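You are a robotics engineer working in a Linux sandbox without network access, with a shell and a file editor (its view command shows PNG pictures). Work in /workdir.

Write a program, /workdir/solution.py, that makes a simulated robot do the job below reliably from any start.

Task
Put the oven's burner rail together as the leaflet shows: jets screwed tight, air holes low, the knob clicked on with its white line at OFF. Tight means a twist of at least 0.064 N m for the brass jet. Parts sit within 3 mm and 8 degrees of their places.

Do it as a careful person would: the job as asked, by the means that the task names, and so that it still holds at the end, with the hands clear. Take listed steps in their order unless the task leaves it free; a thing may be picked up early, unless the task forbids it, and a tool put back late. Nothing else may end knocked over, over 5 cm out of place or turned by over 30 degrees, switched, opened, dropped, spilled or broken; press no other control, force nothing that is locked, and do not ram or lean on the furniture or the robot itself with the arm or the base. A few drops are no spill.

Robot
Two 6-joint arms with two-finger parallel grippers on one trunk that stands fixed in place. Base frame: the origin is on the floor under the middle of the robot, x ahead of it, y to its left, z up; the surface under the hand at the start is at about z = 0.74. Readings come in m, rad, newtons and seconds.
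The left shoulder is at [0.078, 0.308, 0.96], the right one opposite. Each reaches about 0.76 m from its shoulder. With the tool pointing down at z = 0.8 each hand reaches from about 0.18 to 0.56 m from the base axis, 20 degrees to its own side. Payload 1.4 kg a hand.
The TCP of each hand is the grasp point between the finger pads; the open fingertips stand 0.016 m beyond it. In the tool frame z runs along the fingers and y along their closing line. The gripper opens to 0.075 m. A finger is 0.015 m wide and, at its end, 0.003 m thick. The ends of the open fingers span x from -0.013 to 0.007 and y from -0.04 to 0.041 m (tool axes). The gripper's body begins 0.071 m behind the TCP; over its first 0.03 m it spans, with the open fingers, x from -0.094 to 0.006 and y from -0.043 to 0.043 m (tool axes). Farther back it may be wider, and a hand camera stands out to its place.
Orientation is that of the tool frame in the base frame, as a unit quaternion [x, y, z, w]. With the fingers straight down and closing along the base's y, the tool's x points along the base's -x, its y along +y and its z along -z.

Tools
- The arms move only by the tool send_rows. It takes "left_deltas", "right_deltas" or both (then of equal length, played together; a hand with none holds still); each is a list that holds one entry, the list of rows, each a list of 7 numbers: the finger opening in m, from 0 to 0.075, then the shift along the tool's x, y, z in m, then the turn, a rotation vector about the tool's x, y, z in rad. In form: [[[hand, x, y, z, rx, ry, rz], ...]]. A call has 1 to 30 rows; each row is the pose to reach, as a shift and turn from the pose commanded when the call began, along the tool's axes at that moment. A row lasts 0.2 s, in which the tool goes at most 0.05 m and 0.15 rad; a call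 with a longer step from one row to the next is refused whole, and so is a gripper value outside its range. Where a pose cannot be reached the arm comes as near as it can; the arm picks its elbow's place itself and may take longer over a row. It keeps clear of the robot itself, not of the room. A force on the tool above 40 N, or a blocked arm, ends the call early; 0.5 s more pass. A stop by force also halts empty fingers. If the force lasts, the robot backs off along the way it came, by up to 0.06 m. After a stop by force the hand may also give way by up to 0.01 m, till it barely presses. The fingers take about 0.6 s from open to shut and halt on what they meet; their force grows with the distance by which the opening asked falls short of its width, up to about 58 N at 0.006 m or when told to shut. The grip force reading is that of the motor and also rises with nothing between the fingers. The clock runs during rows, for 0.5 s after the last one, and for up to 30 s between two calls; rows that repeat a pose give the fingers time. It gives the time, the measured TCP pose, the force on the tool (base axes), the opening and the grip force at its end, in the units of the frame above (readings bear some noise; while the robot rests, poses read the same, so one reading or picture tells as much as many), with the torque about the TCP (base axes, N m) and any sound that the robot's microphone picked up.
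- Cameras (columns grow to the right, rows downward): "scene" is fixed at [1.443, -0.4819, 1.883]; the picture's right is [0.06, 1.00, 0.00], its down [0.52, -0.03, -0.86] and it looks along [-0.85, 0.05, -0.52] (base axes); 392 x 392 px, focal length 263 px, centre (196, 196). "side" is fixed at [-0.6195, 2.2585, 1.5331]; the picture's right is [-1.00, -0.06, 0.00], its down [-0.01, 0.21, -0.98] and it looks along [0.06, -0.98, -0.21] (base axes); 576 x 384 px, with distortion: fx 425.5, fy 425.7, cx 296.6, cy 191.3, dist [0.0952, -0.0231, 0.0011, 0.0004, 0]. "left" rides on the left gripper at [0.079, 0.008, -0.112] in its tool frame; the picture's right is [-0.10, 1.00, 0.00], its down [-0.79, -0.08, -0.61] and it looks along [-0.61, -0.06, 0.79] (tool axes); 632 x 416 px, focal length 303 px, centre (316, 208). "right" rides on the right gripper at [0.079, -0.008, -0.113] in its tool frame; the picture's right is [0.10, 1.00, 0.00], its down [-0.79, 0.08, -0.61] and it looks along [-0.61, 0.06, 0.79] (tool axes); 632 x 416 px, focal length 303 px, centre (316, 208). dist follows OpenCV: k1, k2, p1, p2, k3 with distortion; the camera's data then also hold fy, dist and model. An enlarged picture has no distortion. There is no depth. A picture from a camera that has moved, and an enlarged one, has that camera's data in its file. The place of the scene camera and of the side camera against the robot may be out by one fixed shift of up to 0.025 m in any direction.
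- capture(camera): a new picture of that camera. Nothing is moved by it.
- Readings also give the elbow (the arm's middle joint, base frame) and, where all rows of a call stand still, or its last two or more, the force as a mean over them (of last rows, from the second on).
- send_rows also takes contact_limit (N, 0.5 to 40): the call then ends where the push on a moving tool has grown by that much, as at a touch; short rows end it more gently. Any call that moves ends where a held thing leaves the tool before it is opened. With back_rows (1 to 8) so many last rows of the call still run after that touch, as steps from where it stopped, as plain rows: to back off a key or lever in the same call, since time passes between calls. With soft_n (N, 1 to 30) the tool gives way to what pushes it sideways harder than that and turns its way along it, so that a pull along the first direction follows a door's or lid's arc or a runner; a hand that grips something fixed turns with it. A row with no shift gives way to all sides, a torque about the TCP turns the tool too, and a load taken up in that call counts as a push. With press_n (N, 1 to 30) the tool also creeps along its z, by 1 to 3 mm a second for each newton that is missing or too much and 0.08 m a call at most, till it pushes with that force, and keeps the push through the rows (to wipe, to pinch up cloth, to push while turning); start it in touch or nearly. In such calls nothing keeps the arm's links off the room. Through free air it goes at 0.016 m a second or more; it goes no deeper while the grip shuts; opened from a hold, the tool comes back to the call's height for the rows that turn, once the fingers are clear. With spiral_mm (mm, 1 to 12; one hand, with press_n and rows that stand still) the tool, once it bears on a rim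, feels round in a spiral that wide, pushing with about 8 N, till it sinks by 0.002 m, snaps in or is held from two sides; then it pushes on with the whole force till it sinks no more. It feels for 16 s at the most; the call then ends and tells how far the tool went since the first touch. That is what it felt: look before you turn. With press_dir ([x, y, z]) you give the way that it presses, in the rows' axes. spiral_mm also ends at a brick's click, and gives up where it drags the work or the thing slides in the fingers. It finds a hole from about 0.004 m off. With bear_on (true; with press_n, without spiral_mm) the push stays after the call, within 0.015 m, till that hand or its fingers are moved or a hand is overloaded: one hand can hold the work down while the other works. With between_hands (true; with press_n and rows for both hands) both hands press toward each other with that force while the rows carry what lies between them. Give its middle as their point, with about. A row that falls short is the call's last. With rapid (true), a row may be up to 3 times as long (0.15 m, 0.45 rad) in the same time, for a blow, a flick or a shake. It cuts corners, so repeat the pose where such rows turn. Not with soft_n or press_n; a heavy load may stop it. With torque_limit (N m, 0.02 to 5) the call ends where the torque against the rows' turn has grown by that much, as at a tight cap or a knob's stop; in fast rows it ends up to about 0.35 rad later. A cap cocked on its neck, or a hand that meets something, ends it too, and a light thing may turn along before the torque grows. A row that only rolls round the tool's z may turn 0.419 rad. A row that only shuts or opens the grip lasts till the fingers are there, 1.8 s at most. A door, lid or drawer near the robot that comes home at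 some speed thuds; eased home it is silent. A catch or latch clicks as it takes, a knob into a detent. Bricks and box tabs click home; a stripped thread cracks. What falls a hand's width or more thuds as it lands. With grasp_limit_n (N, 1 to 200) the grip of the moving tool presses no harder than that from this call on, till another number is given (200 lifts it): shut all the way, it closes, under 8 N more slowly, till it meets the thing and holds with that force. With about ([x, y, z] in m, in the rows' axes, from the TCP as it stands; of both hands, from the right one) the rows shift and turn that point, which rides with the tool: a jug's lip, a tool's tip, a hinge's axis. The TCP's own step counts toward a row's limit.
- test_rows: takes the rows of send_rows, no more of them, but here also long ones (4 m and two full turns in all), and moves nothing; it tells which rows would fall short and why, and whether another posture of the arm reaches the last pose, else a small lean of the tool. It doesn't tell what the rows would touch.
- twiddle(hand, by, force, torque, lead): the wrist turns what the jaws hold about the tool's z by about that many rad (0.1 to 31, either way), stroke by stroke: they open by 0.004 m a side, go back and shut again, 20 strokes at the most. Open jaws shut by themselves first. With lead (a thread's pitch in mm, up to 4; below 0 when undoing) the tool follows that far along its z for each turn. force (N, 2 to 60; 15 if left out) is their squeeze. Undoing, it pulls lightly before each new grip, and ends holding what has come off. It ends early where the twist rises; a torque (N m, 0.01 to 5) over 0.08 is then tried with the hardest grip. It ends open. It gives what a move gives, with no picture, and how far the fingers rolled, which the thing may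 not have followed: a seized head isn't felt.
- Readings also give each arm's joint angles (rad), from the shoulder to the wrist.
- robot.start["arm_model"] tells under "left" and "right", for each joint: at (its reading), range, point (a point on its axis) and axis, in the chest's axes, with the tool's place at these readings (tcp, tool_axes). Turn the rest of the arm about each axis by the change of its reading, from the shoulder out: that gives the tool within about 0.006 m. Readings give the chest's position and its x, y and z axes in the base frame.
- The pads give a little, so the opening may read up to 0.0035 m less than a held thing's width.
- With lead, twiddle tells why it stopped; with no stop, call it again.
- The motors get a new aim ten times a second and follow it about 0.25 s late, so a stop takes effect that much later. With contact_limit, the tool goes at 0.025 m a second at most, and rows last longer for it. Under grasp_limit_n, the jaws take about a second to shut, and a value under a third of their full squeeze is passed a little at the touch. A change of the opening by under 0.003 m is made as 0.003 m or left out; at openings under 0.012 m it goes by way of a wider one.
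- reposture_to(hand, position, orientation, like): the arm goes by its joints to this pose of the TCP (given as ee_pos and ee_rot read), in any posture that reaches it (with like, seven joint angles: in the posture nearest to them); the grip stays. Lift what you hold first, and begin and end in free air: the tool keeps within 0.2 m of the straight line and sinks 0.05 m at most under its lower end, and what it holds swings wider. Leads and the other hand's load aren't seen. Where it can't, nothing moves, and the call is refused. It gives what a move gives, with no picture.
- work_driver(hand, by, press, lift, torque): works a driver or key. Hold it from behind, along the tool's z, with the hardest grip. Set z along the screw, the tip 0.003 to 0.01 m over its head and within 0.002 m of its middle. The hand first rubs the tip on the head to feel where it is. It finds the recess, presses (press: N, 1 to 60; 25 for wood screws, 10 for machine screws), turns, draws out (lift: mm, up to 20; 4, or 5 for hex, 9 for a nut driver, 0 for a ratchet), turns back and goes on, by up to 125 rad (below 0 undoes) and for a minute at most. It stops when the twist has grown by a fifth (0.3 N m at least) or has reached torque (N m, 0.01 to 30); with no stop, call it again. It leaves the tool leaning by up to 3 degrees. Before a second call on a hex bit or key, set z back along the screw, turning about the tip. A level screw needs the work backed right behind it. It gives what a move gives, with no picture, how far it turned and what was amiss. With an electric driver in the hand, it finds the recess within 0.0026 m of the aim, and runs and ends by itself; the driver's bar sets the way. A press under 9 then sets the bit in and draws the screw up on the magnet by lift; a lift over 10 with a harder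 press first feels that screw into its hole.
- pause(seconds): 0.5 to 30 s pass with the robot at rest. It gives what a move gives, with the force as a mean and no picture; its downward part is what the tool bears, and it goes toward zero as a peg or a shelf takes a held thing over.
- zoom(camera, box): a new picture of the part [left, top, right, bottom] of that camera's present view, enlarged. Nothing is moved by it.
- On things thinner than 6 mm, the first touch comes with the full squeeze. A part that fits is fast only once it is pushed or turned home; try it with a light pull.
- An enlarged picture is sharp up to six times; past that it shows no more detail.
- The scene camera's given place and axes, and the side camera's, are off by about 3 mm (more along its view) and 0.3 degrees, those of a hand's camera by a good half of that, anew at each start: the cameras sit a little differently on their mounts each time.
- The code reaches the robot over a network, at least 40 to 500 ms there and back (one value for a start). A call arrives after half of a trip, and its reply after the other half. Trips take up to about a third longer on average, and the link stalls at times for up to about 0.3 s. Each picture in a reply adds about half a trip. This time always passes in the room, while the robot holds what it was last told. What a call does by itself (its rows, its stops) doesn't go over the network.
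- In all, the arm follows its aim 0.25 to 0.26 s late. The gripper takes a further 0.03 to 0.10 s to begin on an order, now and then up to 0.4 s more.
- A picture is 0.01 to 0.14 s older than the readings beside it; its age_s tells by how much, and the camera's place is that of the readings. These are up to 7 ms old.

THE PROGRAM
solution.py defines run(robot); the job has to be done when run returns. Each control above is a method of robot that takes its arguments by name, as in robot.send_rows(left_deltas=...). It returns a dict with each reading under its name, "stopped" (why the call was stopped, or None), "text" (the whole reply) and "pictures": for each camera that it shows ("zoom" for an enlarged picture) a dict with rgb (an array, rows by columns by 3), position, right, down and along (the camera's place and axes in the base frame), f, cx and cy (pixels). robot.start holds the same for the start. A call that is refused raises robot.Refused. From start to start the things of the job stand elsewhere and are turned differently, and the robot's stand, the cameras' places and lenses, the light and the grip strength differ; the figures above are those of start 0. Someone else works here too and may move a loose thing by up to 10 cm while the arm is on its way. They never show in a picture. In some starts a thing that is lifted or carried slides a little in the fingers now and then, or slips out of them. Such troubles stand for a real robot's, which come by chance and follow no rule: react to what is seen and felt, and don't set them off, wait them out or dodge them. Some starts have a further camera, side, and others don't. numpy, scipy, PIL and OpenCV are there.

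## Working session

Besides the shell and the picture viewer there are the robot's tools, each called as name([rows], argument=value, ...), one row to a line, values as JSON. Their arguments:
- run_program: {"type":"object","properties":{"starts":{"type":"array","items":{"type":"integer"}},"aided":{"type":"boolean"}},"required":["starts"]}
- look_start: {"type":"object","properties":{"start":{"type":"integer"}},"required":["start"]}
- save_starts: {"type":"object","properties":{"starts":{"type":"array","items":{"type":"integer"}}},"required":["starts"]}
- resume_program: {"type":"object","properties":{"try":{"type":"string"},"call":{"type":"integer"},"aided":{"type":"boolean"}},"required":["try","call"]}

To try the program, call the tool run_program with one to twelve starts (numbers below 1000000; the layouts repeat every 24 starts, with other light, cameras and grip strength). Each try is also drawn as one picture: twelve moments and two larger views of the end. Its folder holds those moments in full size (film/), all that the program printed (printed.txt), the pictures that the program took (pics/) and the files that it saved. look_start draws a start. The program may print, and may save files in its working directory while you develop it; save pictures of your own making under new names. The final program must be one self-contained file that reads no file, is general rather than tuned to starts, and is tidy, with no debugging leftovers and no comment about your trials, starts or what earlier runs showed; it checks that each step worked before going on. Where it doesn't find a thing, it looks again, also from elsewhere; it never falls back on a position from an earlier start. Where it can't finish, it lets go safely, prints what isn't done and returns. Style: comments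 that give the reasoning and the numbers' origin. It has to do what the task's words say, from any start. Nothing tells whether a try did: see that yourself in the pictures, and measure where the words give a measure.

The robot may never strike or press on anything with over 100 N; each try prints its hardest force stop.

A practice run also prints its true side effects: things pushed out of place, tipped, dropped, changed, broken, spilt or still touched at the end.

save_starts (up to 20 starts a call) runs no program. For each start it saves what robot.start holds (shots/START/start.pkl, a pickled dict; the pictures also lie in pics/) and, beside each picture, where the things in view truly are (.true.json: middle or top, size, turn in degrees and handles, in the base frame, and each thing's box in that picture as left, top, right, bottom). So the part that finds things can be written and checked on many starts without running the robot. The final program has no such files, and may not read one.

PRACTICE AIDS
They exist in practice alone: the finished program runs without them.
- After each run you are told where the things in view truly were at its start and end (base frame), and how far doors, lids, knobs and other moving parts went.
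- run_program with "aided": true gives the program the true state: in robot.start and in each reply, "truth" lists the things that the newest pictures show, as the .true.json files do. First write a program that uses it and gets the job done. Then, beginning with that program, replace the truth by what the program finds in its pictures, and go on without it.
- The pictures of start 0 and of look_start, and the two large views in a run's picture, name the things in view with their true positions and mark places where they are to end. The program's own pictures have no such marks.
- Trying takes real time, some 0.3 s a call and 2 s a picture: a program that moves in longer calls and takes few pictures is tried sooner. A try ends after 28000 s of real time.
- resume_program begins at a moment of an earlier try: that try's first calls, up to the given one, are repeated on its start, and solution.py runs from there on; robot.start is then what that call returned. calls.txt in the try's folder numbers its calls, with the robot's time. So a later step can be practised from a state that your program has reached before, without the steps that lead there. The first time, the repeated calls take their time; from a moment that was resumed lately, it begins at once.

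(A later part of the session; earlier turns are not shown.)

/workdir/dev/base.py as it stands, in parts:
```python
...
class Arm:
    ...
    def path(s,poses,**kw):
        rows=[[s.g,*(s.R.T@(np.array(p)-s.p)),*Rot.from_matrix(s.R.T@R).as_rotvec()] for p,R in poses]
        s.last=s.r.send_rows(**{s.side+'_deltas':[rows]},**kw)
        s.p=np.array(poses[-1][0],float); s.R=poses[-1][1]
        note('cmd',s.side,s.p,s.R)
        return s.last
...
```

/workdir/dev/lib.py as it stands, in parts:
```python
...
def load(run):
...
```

View /tmp/e1.png

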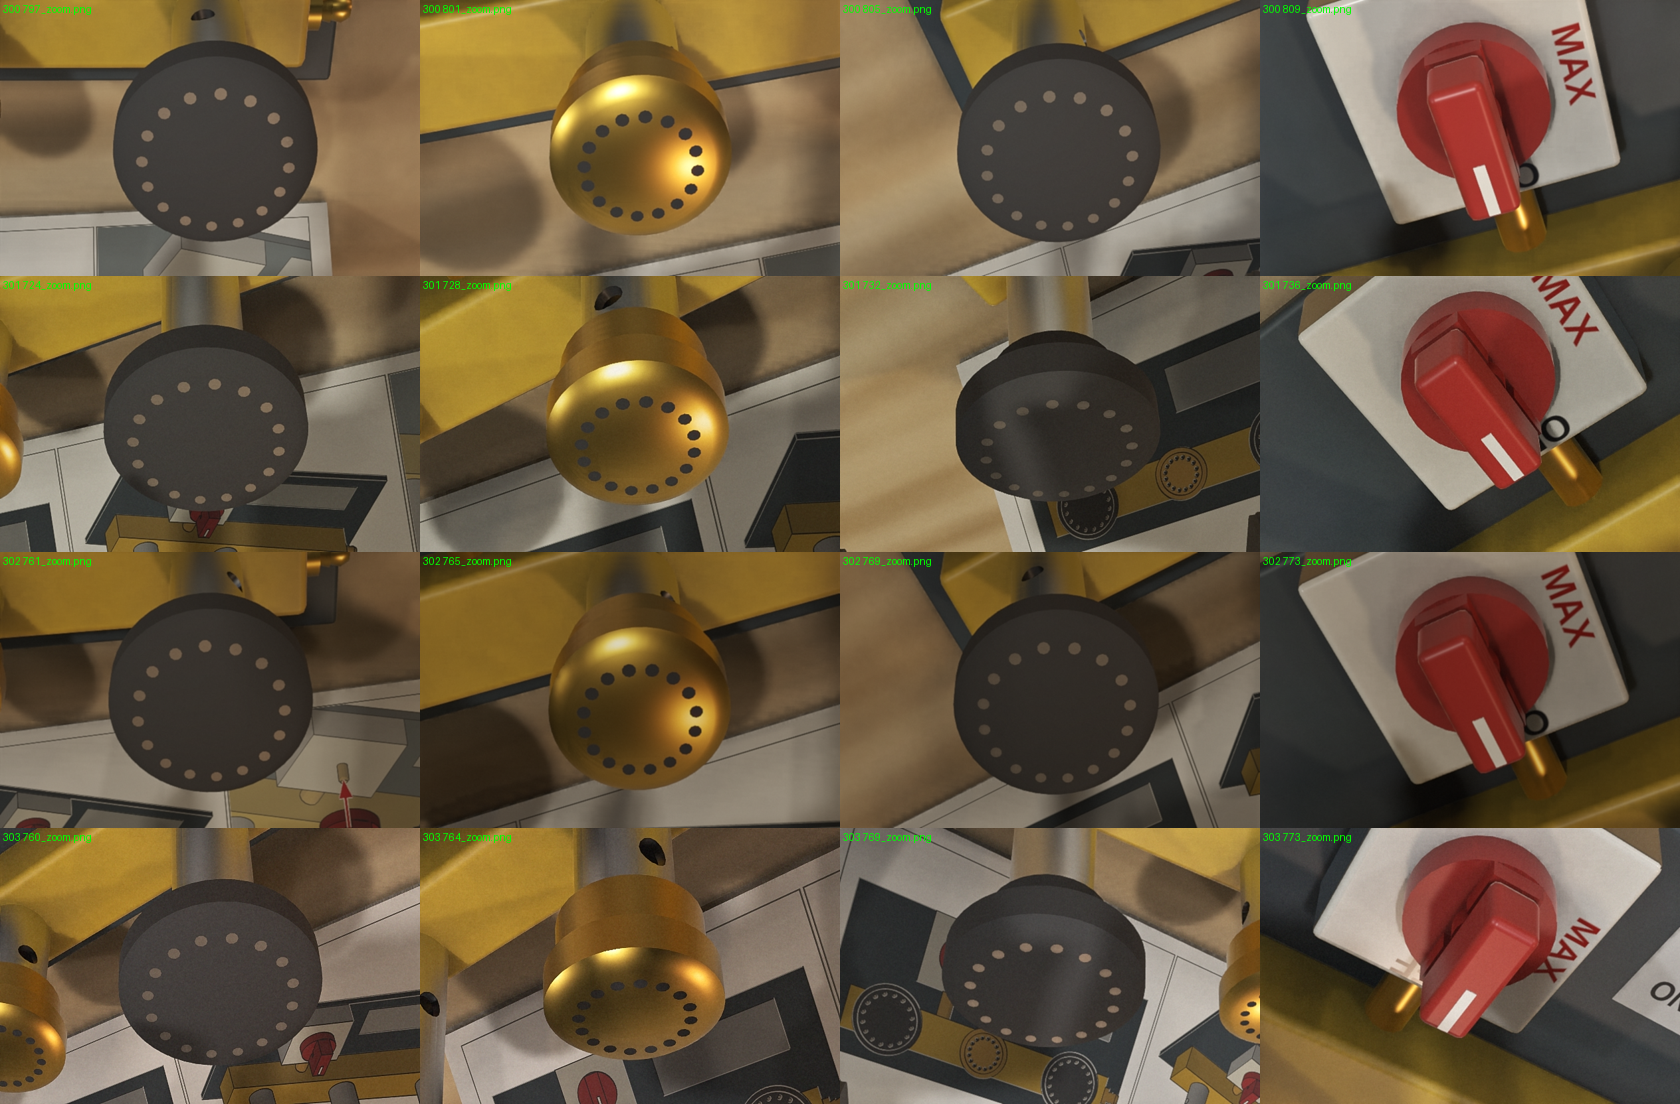

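```bash
cd /workdir && cat runs/048_start300/pics/797_zoom.json | head -c 900; echo; cat > dev/tubes_end.py <<'EOF'
"""For each try: the last zoom that is aimed at each mounted tube's middle."""
import sys,glob,os,json,numpy as np
from PIL import Image,ImageDraw
T={300:[(527,312),(520,227),(515,142)],301:[(583,219),(590,134),(598,50)],302:[(481,299),(480,214),(478,128)],303:[(583,114),(591,29),(600,-55)],
304:[(629,229),(627,144),(625,59)],305:[(649,259),(638,175),(627,90)],306:[(540,105),(531,20),(521,-65)],307:[(558,339),(569,254),(581,170)],
308:[(589,268),(573,185),(558,101)],309:[(485,-14),(477,71),(469,156)],310:[(573,254),(578,168),(583,84)],311:[(491,314),(515,233),(541,151)]}
out=sys.argv[1]; starts=list(map(int,sys.argv[2:]))
W,H=300,300
M=Image.new('RGB',(W*6,H*((len(starts)+1)//2)))
for r,s in enumerate(starts):
    z=sorted(glob.glob('runs/048_start%d/pics/*_zoom.json'%s),key=lambda f:int(os.path.basename(f).split('_')[0]))
    for c,(x,y) in enumerate(T[s]):
        h=(75,50,75)[c]; P=np.array([x,y,778+h/2])/1000; size=np.hypot(12.4,h/2)+8; best=None
        for f in z:
            j=json.load(open(f)); d=P-np.array(j['position']); a=d@j['along']
            if a<=0.05: continue
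            u=np.array([d@j['right'],d@j['down']])/a*j['f']+(j['cx'],j['cy'])
            w,hh=Image.open(f[:-4]+'png').size
            rad=hh/2/j['f']*a*1000; off=np.linalg.norm(u-(w/2,hh/2))*a/j['f']*1000
            if off<22 and abs(rad/size-1)<0.13: best=(best or [])+[(f,off,rad)]
        print(s,c,[(os.path.basename(f)[:3],round(o),round(r_)) for f,o,r_ in best or []])
EOF
python3 dev/tubes_end.py /tmp/e2.png 300 301
```

```text
{"position": [0.4139, 0.3164, 1.0517], "right": [0.0837, 0.9955, 0.0444], "down": [0.6471, -0.0882, 0.7574], "along": [0.7579, -0.0347, -0.6515], "f": 1158.9, "cx": 325.6, "cy": 614.0, "age_s": 0.043}
300 0 [('539', 3, 47), ('654', 22, 43), ('797', 22, 43)]
300 1 [('266', 1, 37), ('568', 1, 37), ('574', 3, 35), ('679', 22, 37), ('684', 19, 35), ('801', 16, 35)]
300 2 [('609', 2, 47)]
301 0 [('522', 0, 49)]
301 1 [('254', 3, 38), ('556', 1, 39), ('561', 1, 36), ('728', 20, 35)]
301 2 []
```

```bash
cd /workdir && python3 - <<'EOF'
s=open('dev/tubes_end.py').read()
s=s.replace("abs(rad/size-1)<0.13","abs(rad/size-1)<0.25")
s=s[:s.index("        print(s,c")]+'''        good=[b for b in best or [] if b[1]<7] or best
        if good:
            f=good[-1][0]; im=Image.open(f[:-4]+'png').convert('RGB'); w,hh=im.size
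            im=im.crop(((w-hh)//2,0,(w+hh)//2,hh)).rotate(180).resize((W,H)); ImageDraw.Draw(im).text((3,3),'%d tube %d #%s'%(s,c,os.path.basename(f)[:3]),fill=(0,255,0))
            M.paste(im,((r%2*3+c)*W,r//2*H))
M.save(out)
'''
open('dev/tubes_end.py','w').write(s)
EOF
python3 dev/tubes_end.py /tmp/e2.png 300 301 302 303 304 305; python3 dev/tubes_end.py /tmp/e3.png 306 307 308 309 310 311
```

```text
(no output)
```

View /tmp/e2.png

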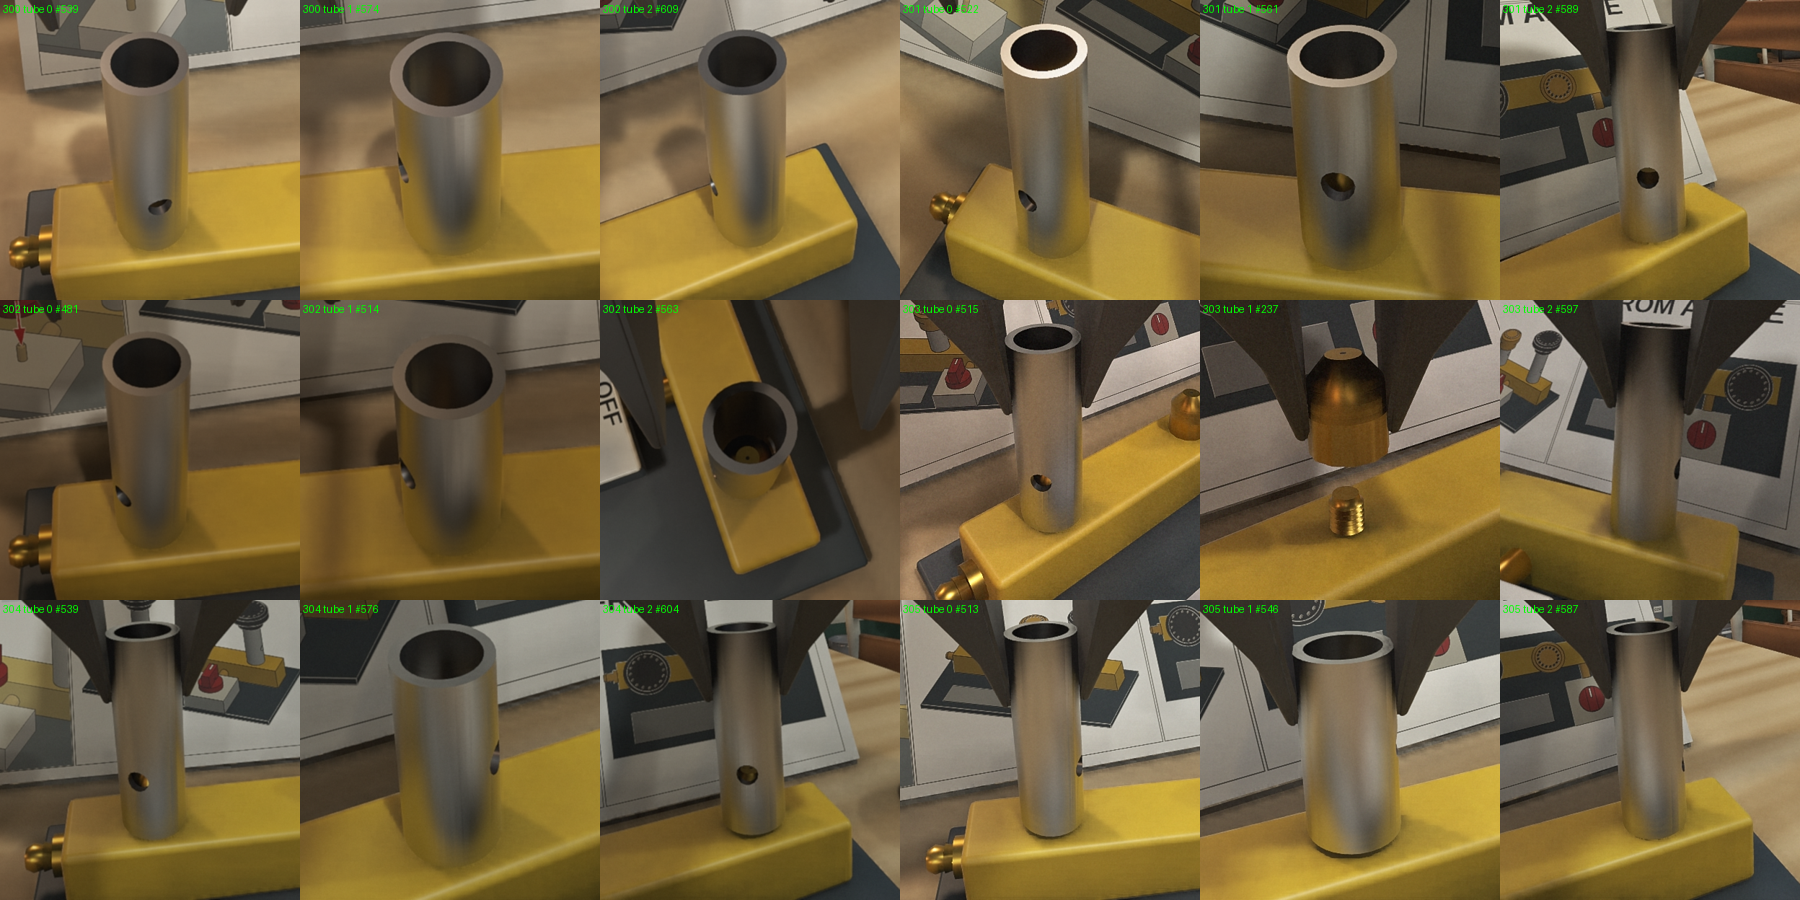

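View /tmp/e3.png

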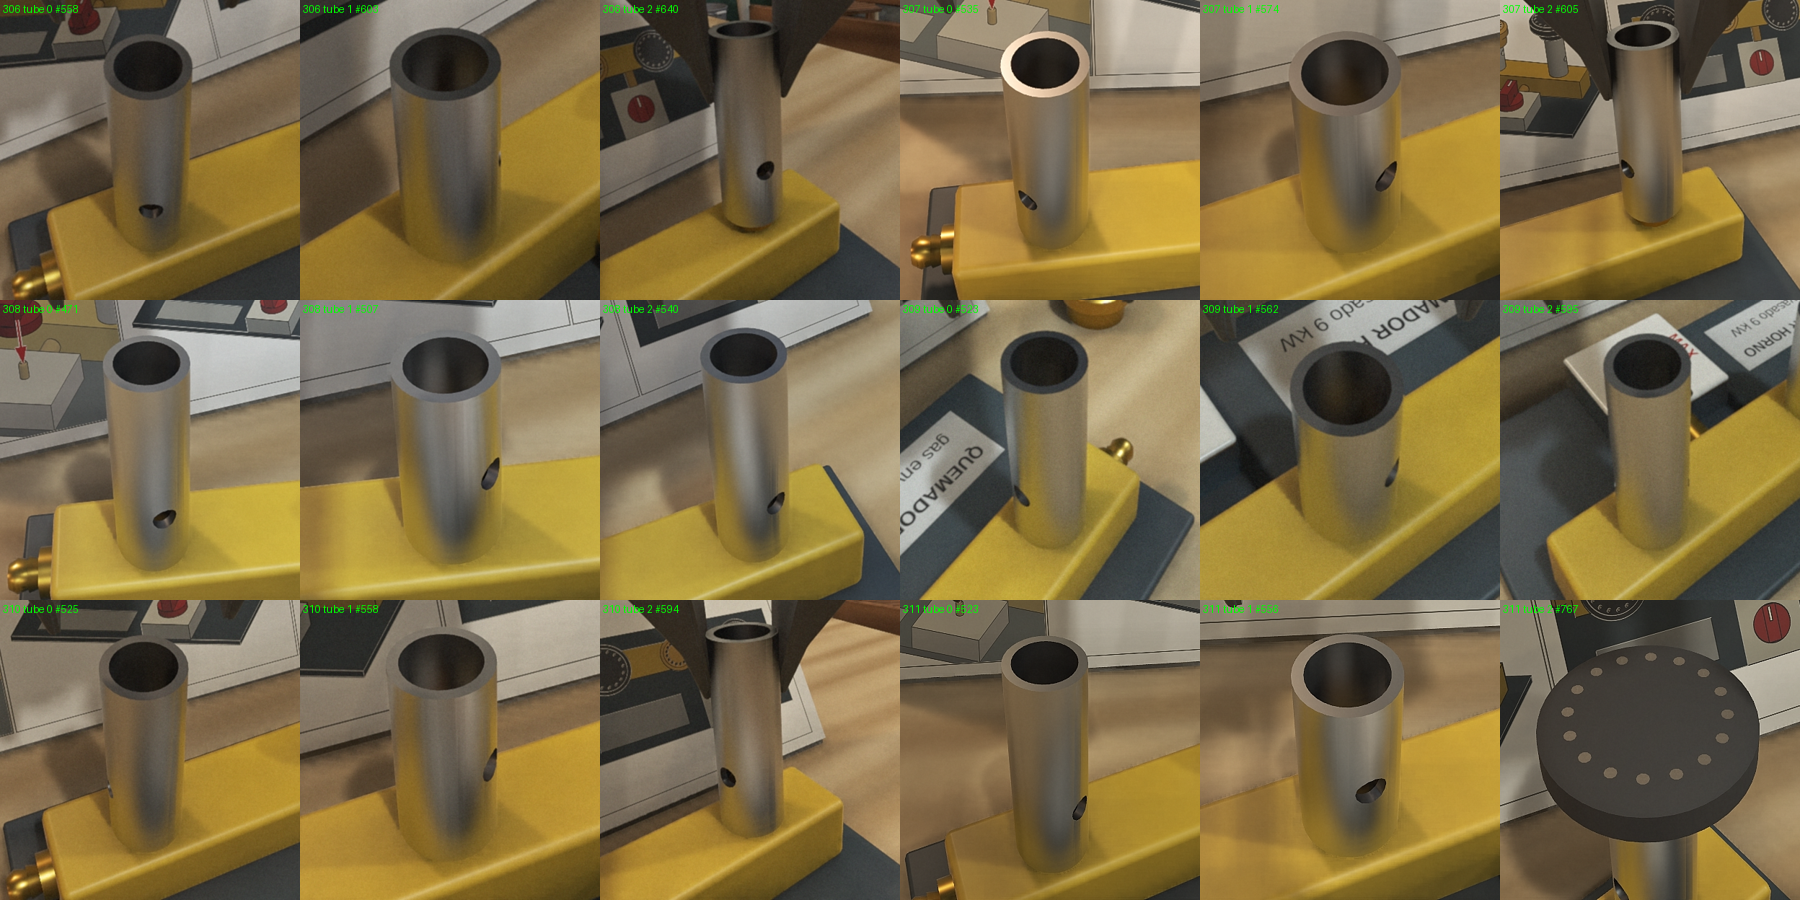

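```bash
cd /workdir && for s in 300 304 306 311; do echo "== $s"; grep reposture runs/048_start$s/calls.txt | tr '\n' ';'; echo; done; cat > dev/around.py <<'EOF'
"""The pictures that a try took just before and after given calls: run:call ..."""
import sys,glob,os
from PIL import Image,ImageDraw
W,H=420,276; items=sys.argv[2:]
M=Image.new('RGB',(W*4,H*len(items)))
for r,it in enumerate(items):
    run,call=it.split(':'); run='runs/'+run
    calls=[l.split() for l in open(run+'/calls.txt')]
    shots=[int(c[0]) for c in calls if c[-1] in('capture','zoom')]
    pics=sorted([f for f in glob.glob(run+'/pics/*.png') if not os.path.basename(f).startswith('000')],key=lambda f:int(os.path.basename(f).split('_')[0]))
    assert len(pics)==len(shots),(len(pics),len(shots))
    k=sum(s<int(call) for s in shots)
    for c,i in enumerate(range(k-1,k+3)):
        im=Image.open(pics[i]).convert('RGB').rotate(180).resize((W,H)); ImageDraw.Draw(im).text((3,3),'%s stop at %s, picture of call %d'%(run[-3:],call,shots[i]),fill=(0,255,0)); M.paste(im,(c*W,r*H))
M.save(sys.argv[1])
EOF
```

```text
== 300
162 426.0 s reposture_to;167 432.6 s reposture_to;293 854.3 s reposture_to;298 862.8 s reposture_to;441 1343.1 s reposture_to;448 1354.8 s reposture_to;
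== 304
159 403.2 s reposture_to;164 409.1 s reposture_to;293 828.8 s reposture_to;298 836.8 s reposture_to;314 893.0 s reposture_to;451 1294.8 s reposture_to;456 1301.2 s reposture_to;
== 306
164 449.8 s reposture_to;169 456.9 s reposture_to;283 844.0 s reposture_to;288 852.6 s reposture_to;312 944.8 s reposture_to;451 1378.5 s reposture_to;456 1387.2 s reposture_to;
== 311
149 377.1 s reposture_to;154 383.8 s reposture_to;274 756.1 s reposture_to;281 769.1 s reposture_to;300 815.3 s reposture_to;305 821.9 s reposture_to;429 1195.9 s reposture_to;434 1202.9 s reposture_to;
```

```bash
cd /workdir && sed -n '300,330p' runs/048_start304/calls.txt | tr '\n' ';'; echo; sed -n '296,330p' runs/048_start306/calls.txt | tr '\n' ';'; echo; sed -n '268,312p' runs/048_start311/calls.txt | tr '\n' ';'; python3 dev/around.py /tmp/e4.png 048_start304:314 048_start306:312 048_start311:281 048_start311:305
```

```text
300 839.6 s send_rows;301 840.7 s pause;302 840.8 s capture;303 840.9 s zoom;304 875.4 s send_rows;305 876.5 s pause;306 876.6 s capture;307 882.0 s send_rows;308 883.2 s pause;309 883.3 s zoom;310 888.1 s send_rows;311 889.3 s pause;312 890.7 s send_rows;313 892.3 s send_rows;314 893.0 s reposture_to;315 894.0 s send_rows;316 895.4 s send_rows;317 898.6 s send_rows;318 899.8 s pause;319 899.9 s capture;320 900.5 s zoom;321 926.3 s send_rows;322 927.5 s pause;323 927.5 s capture;324 932.7 s send_rows;325 933.9 s pause;326 934.0 s zoom;327 938.7 s send_rows;328 939.9 s pause;329 941.3 s send_rows;330 942.5 s send_rows;
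296 897.4 s send_rows;297 898.7 s pause;298 898.9 s capture;299 916.8 s send_rows;300 918.1 s pause;301 918.2 s capture;302 923.5 s send_rows;303 924.8 s pause;304 925.0 s zoom;305 929.7 s send_rows;306 931.0 s pause;307 935.2 s send_rows;308 936.5 s pause;309 940.9 s send_rows;310 942.2 s pause;311 943.9 s send_rows;312 944.8 s reposture_to;313 946.2 s send_rows;314 965.2 s send_rows;315 966.5 s pause;316 966.7 s capture;317 972.1 s send_rows;318 973.3 s pause;319 973.5 s zoom;320 987.6 s send_rows;321 988.9 s pause;322 989.1 s capture;323 994.6 s send_rows;324 995.9 s pause;325 996.1 s zoom;326 1001.0 s send_rows;327 1002.2 s pause;328 1003.7 s send_rows;329 1005.0 s send_rows;330 1025.3 s send_rows;
268 735.5 s send_rows;269 745.5 s send_rows;270 746.5 s send_rows;271 752.1 s send_rows;272 753.8 s send_rows;273 755.2 s send_rows;274 756.1 s reposture_to;275 757.1 s send_rows;276 758.3 s send_rows;277 762.5 s send_rows;278 763.7 s pause;279 765.1 s send_rows;280 768.4 s send_rows;281 769.1 s reposture_to;282 770.2 s send_rows;283 771.6 s send_rows;284 778.4 s send_rows;285 779.6 s pause;286 779.7 s capture;287 779.8 s zoom;288 786.3 s send_rows;289 787.5 s pause;290 787.6 s capture;291 787.8 s zoom;292 795.8 s send_rows;293 797.0 s pause;294 797.0 s capture;295 797.2 s zoom;296 809.7 s send_rows;297 810.9 s pause;298 812.3 s send_rows;299 814.5 s send_rows;300 815.3 s reposture_to;301 816.3 s send_rows;302 817.9 s send_rows;303 819.3 s send_rows;304 821.1 s send_rows;305 821.9 s reposture_to;306 822.9 s send_rows;307 824.3 s send_rows;308 825.5 s pause;309 825.6 s capture;310 825.7 s zoom;311 852.8 s send_rows;312 854.0 s pause;
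```

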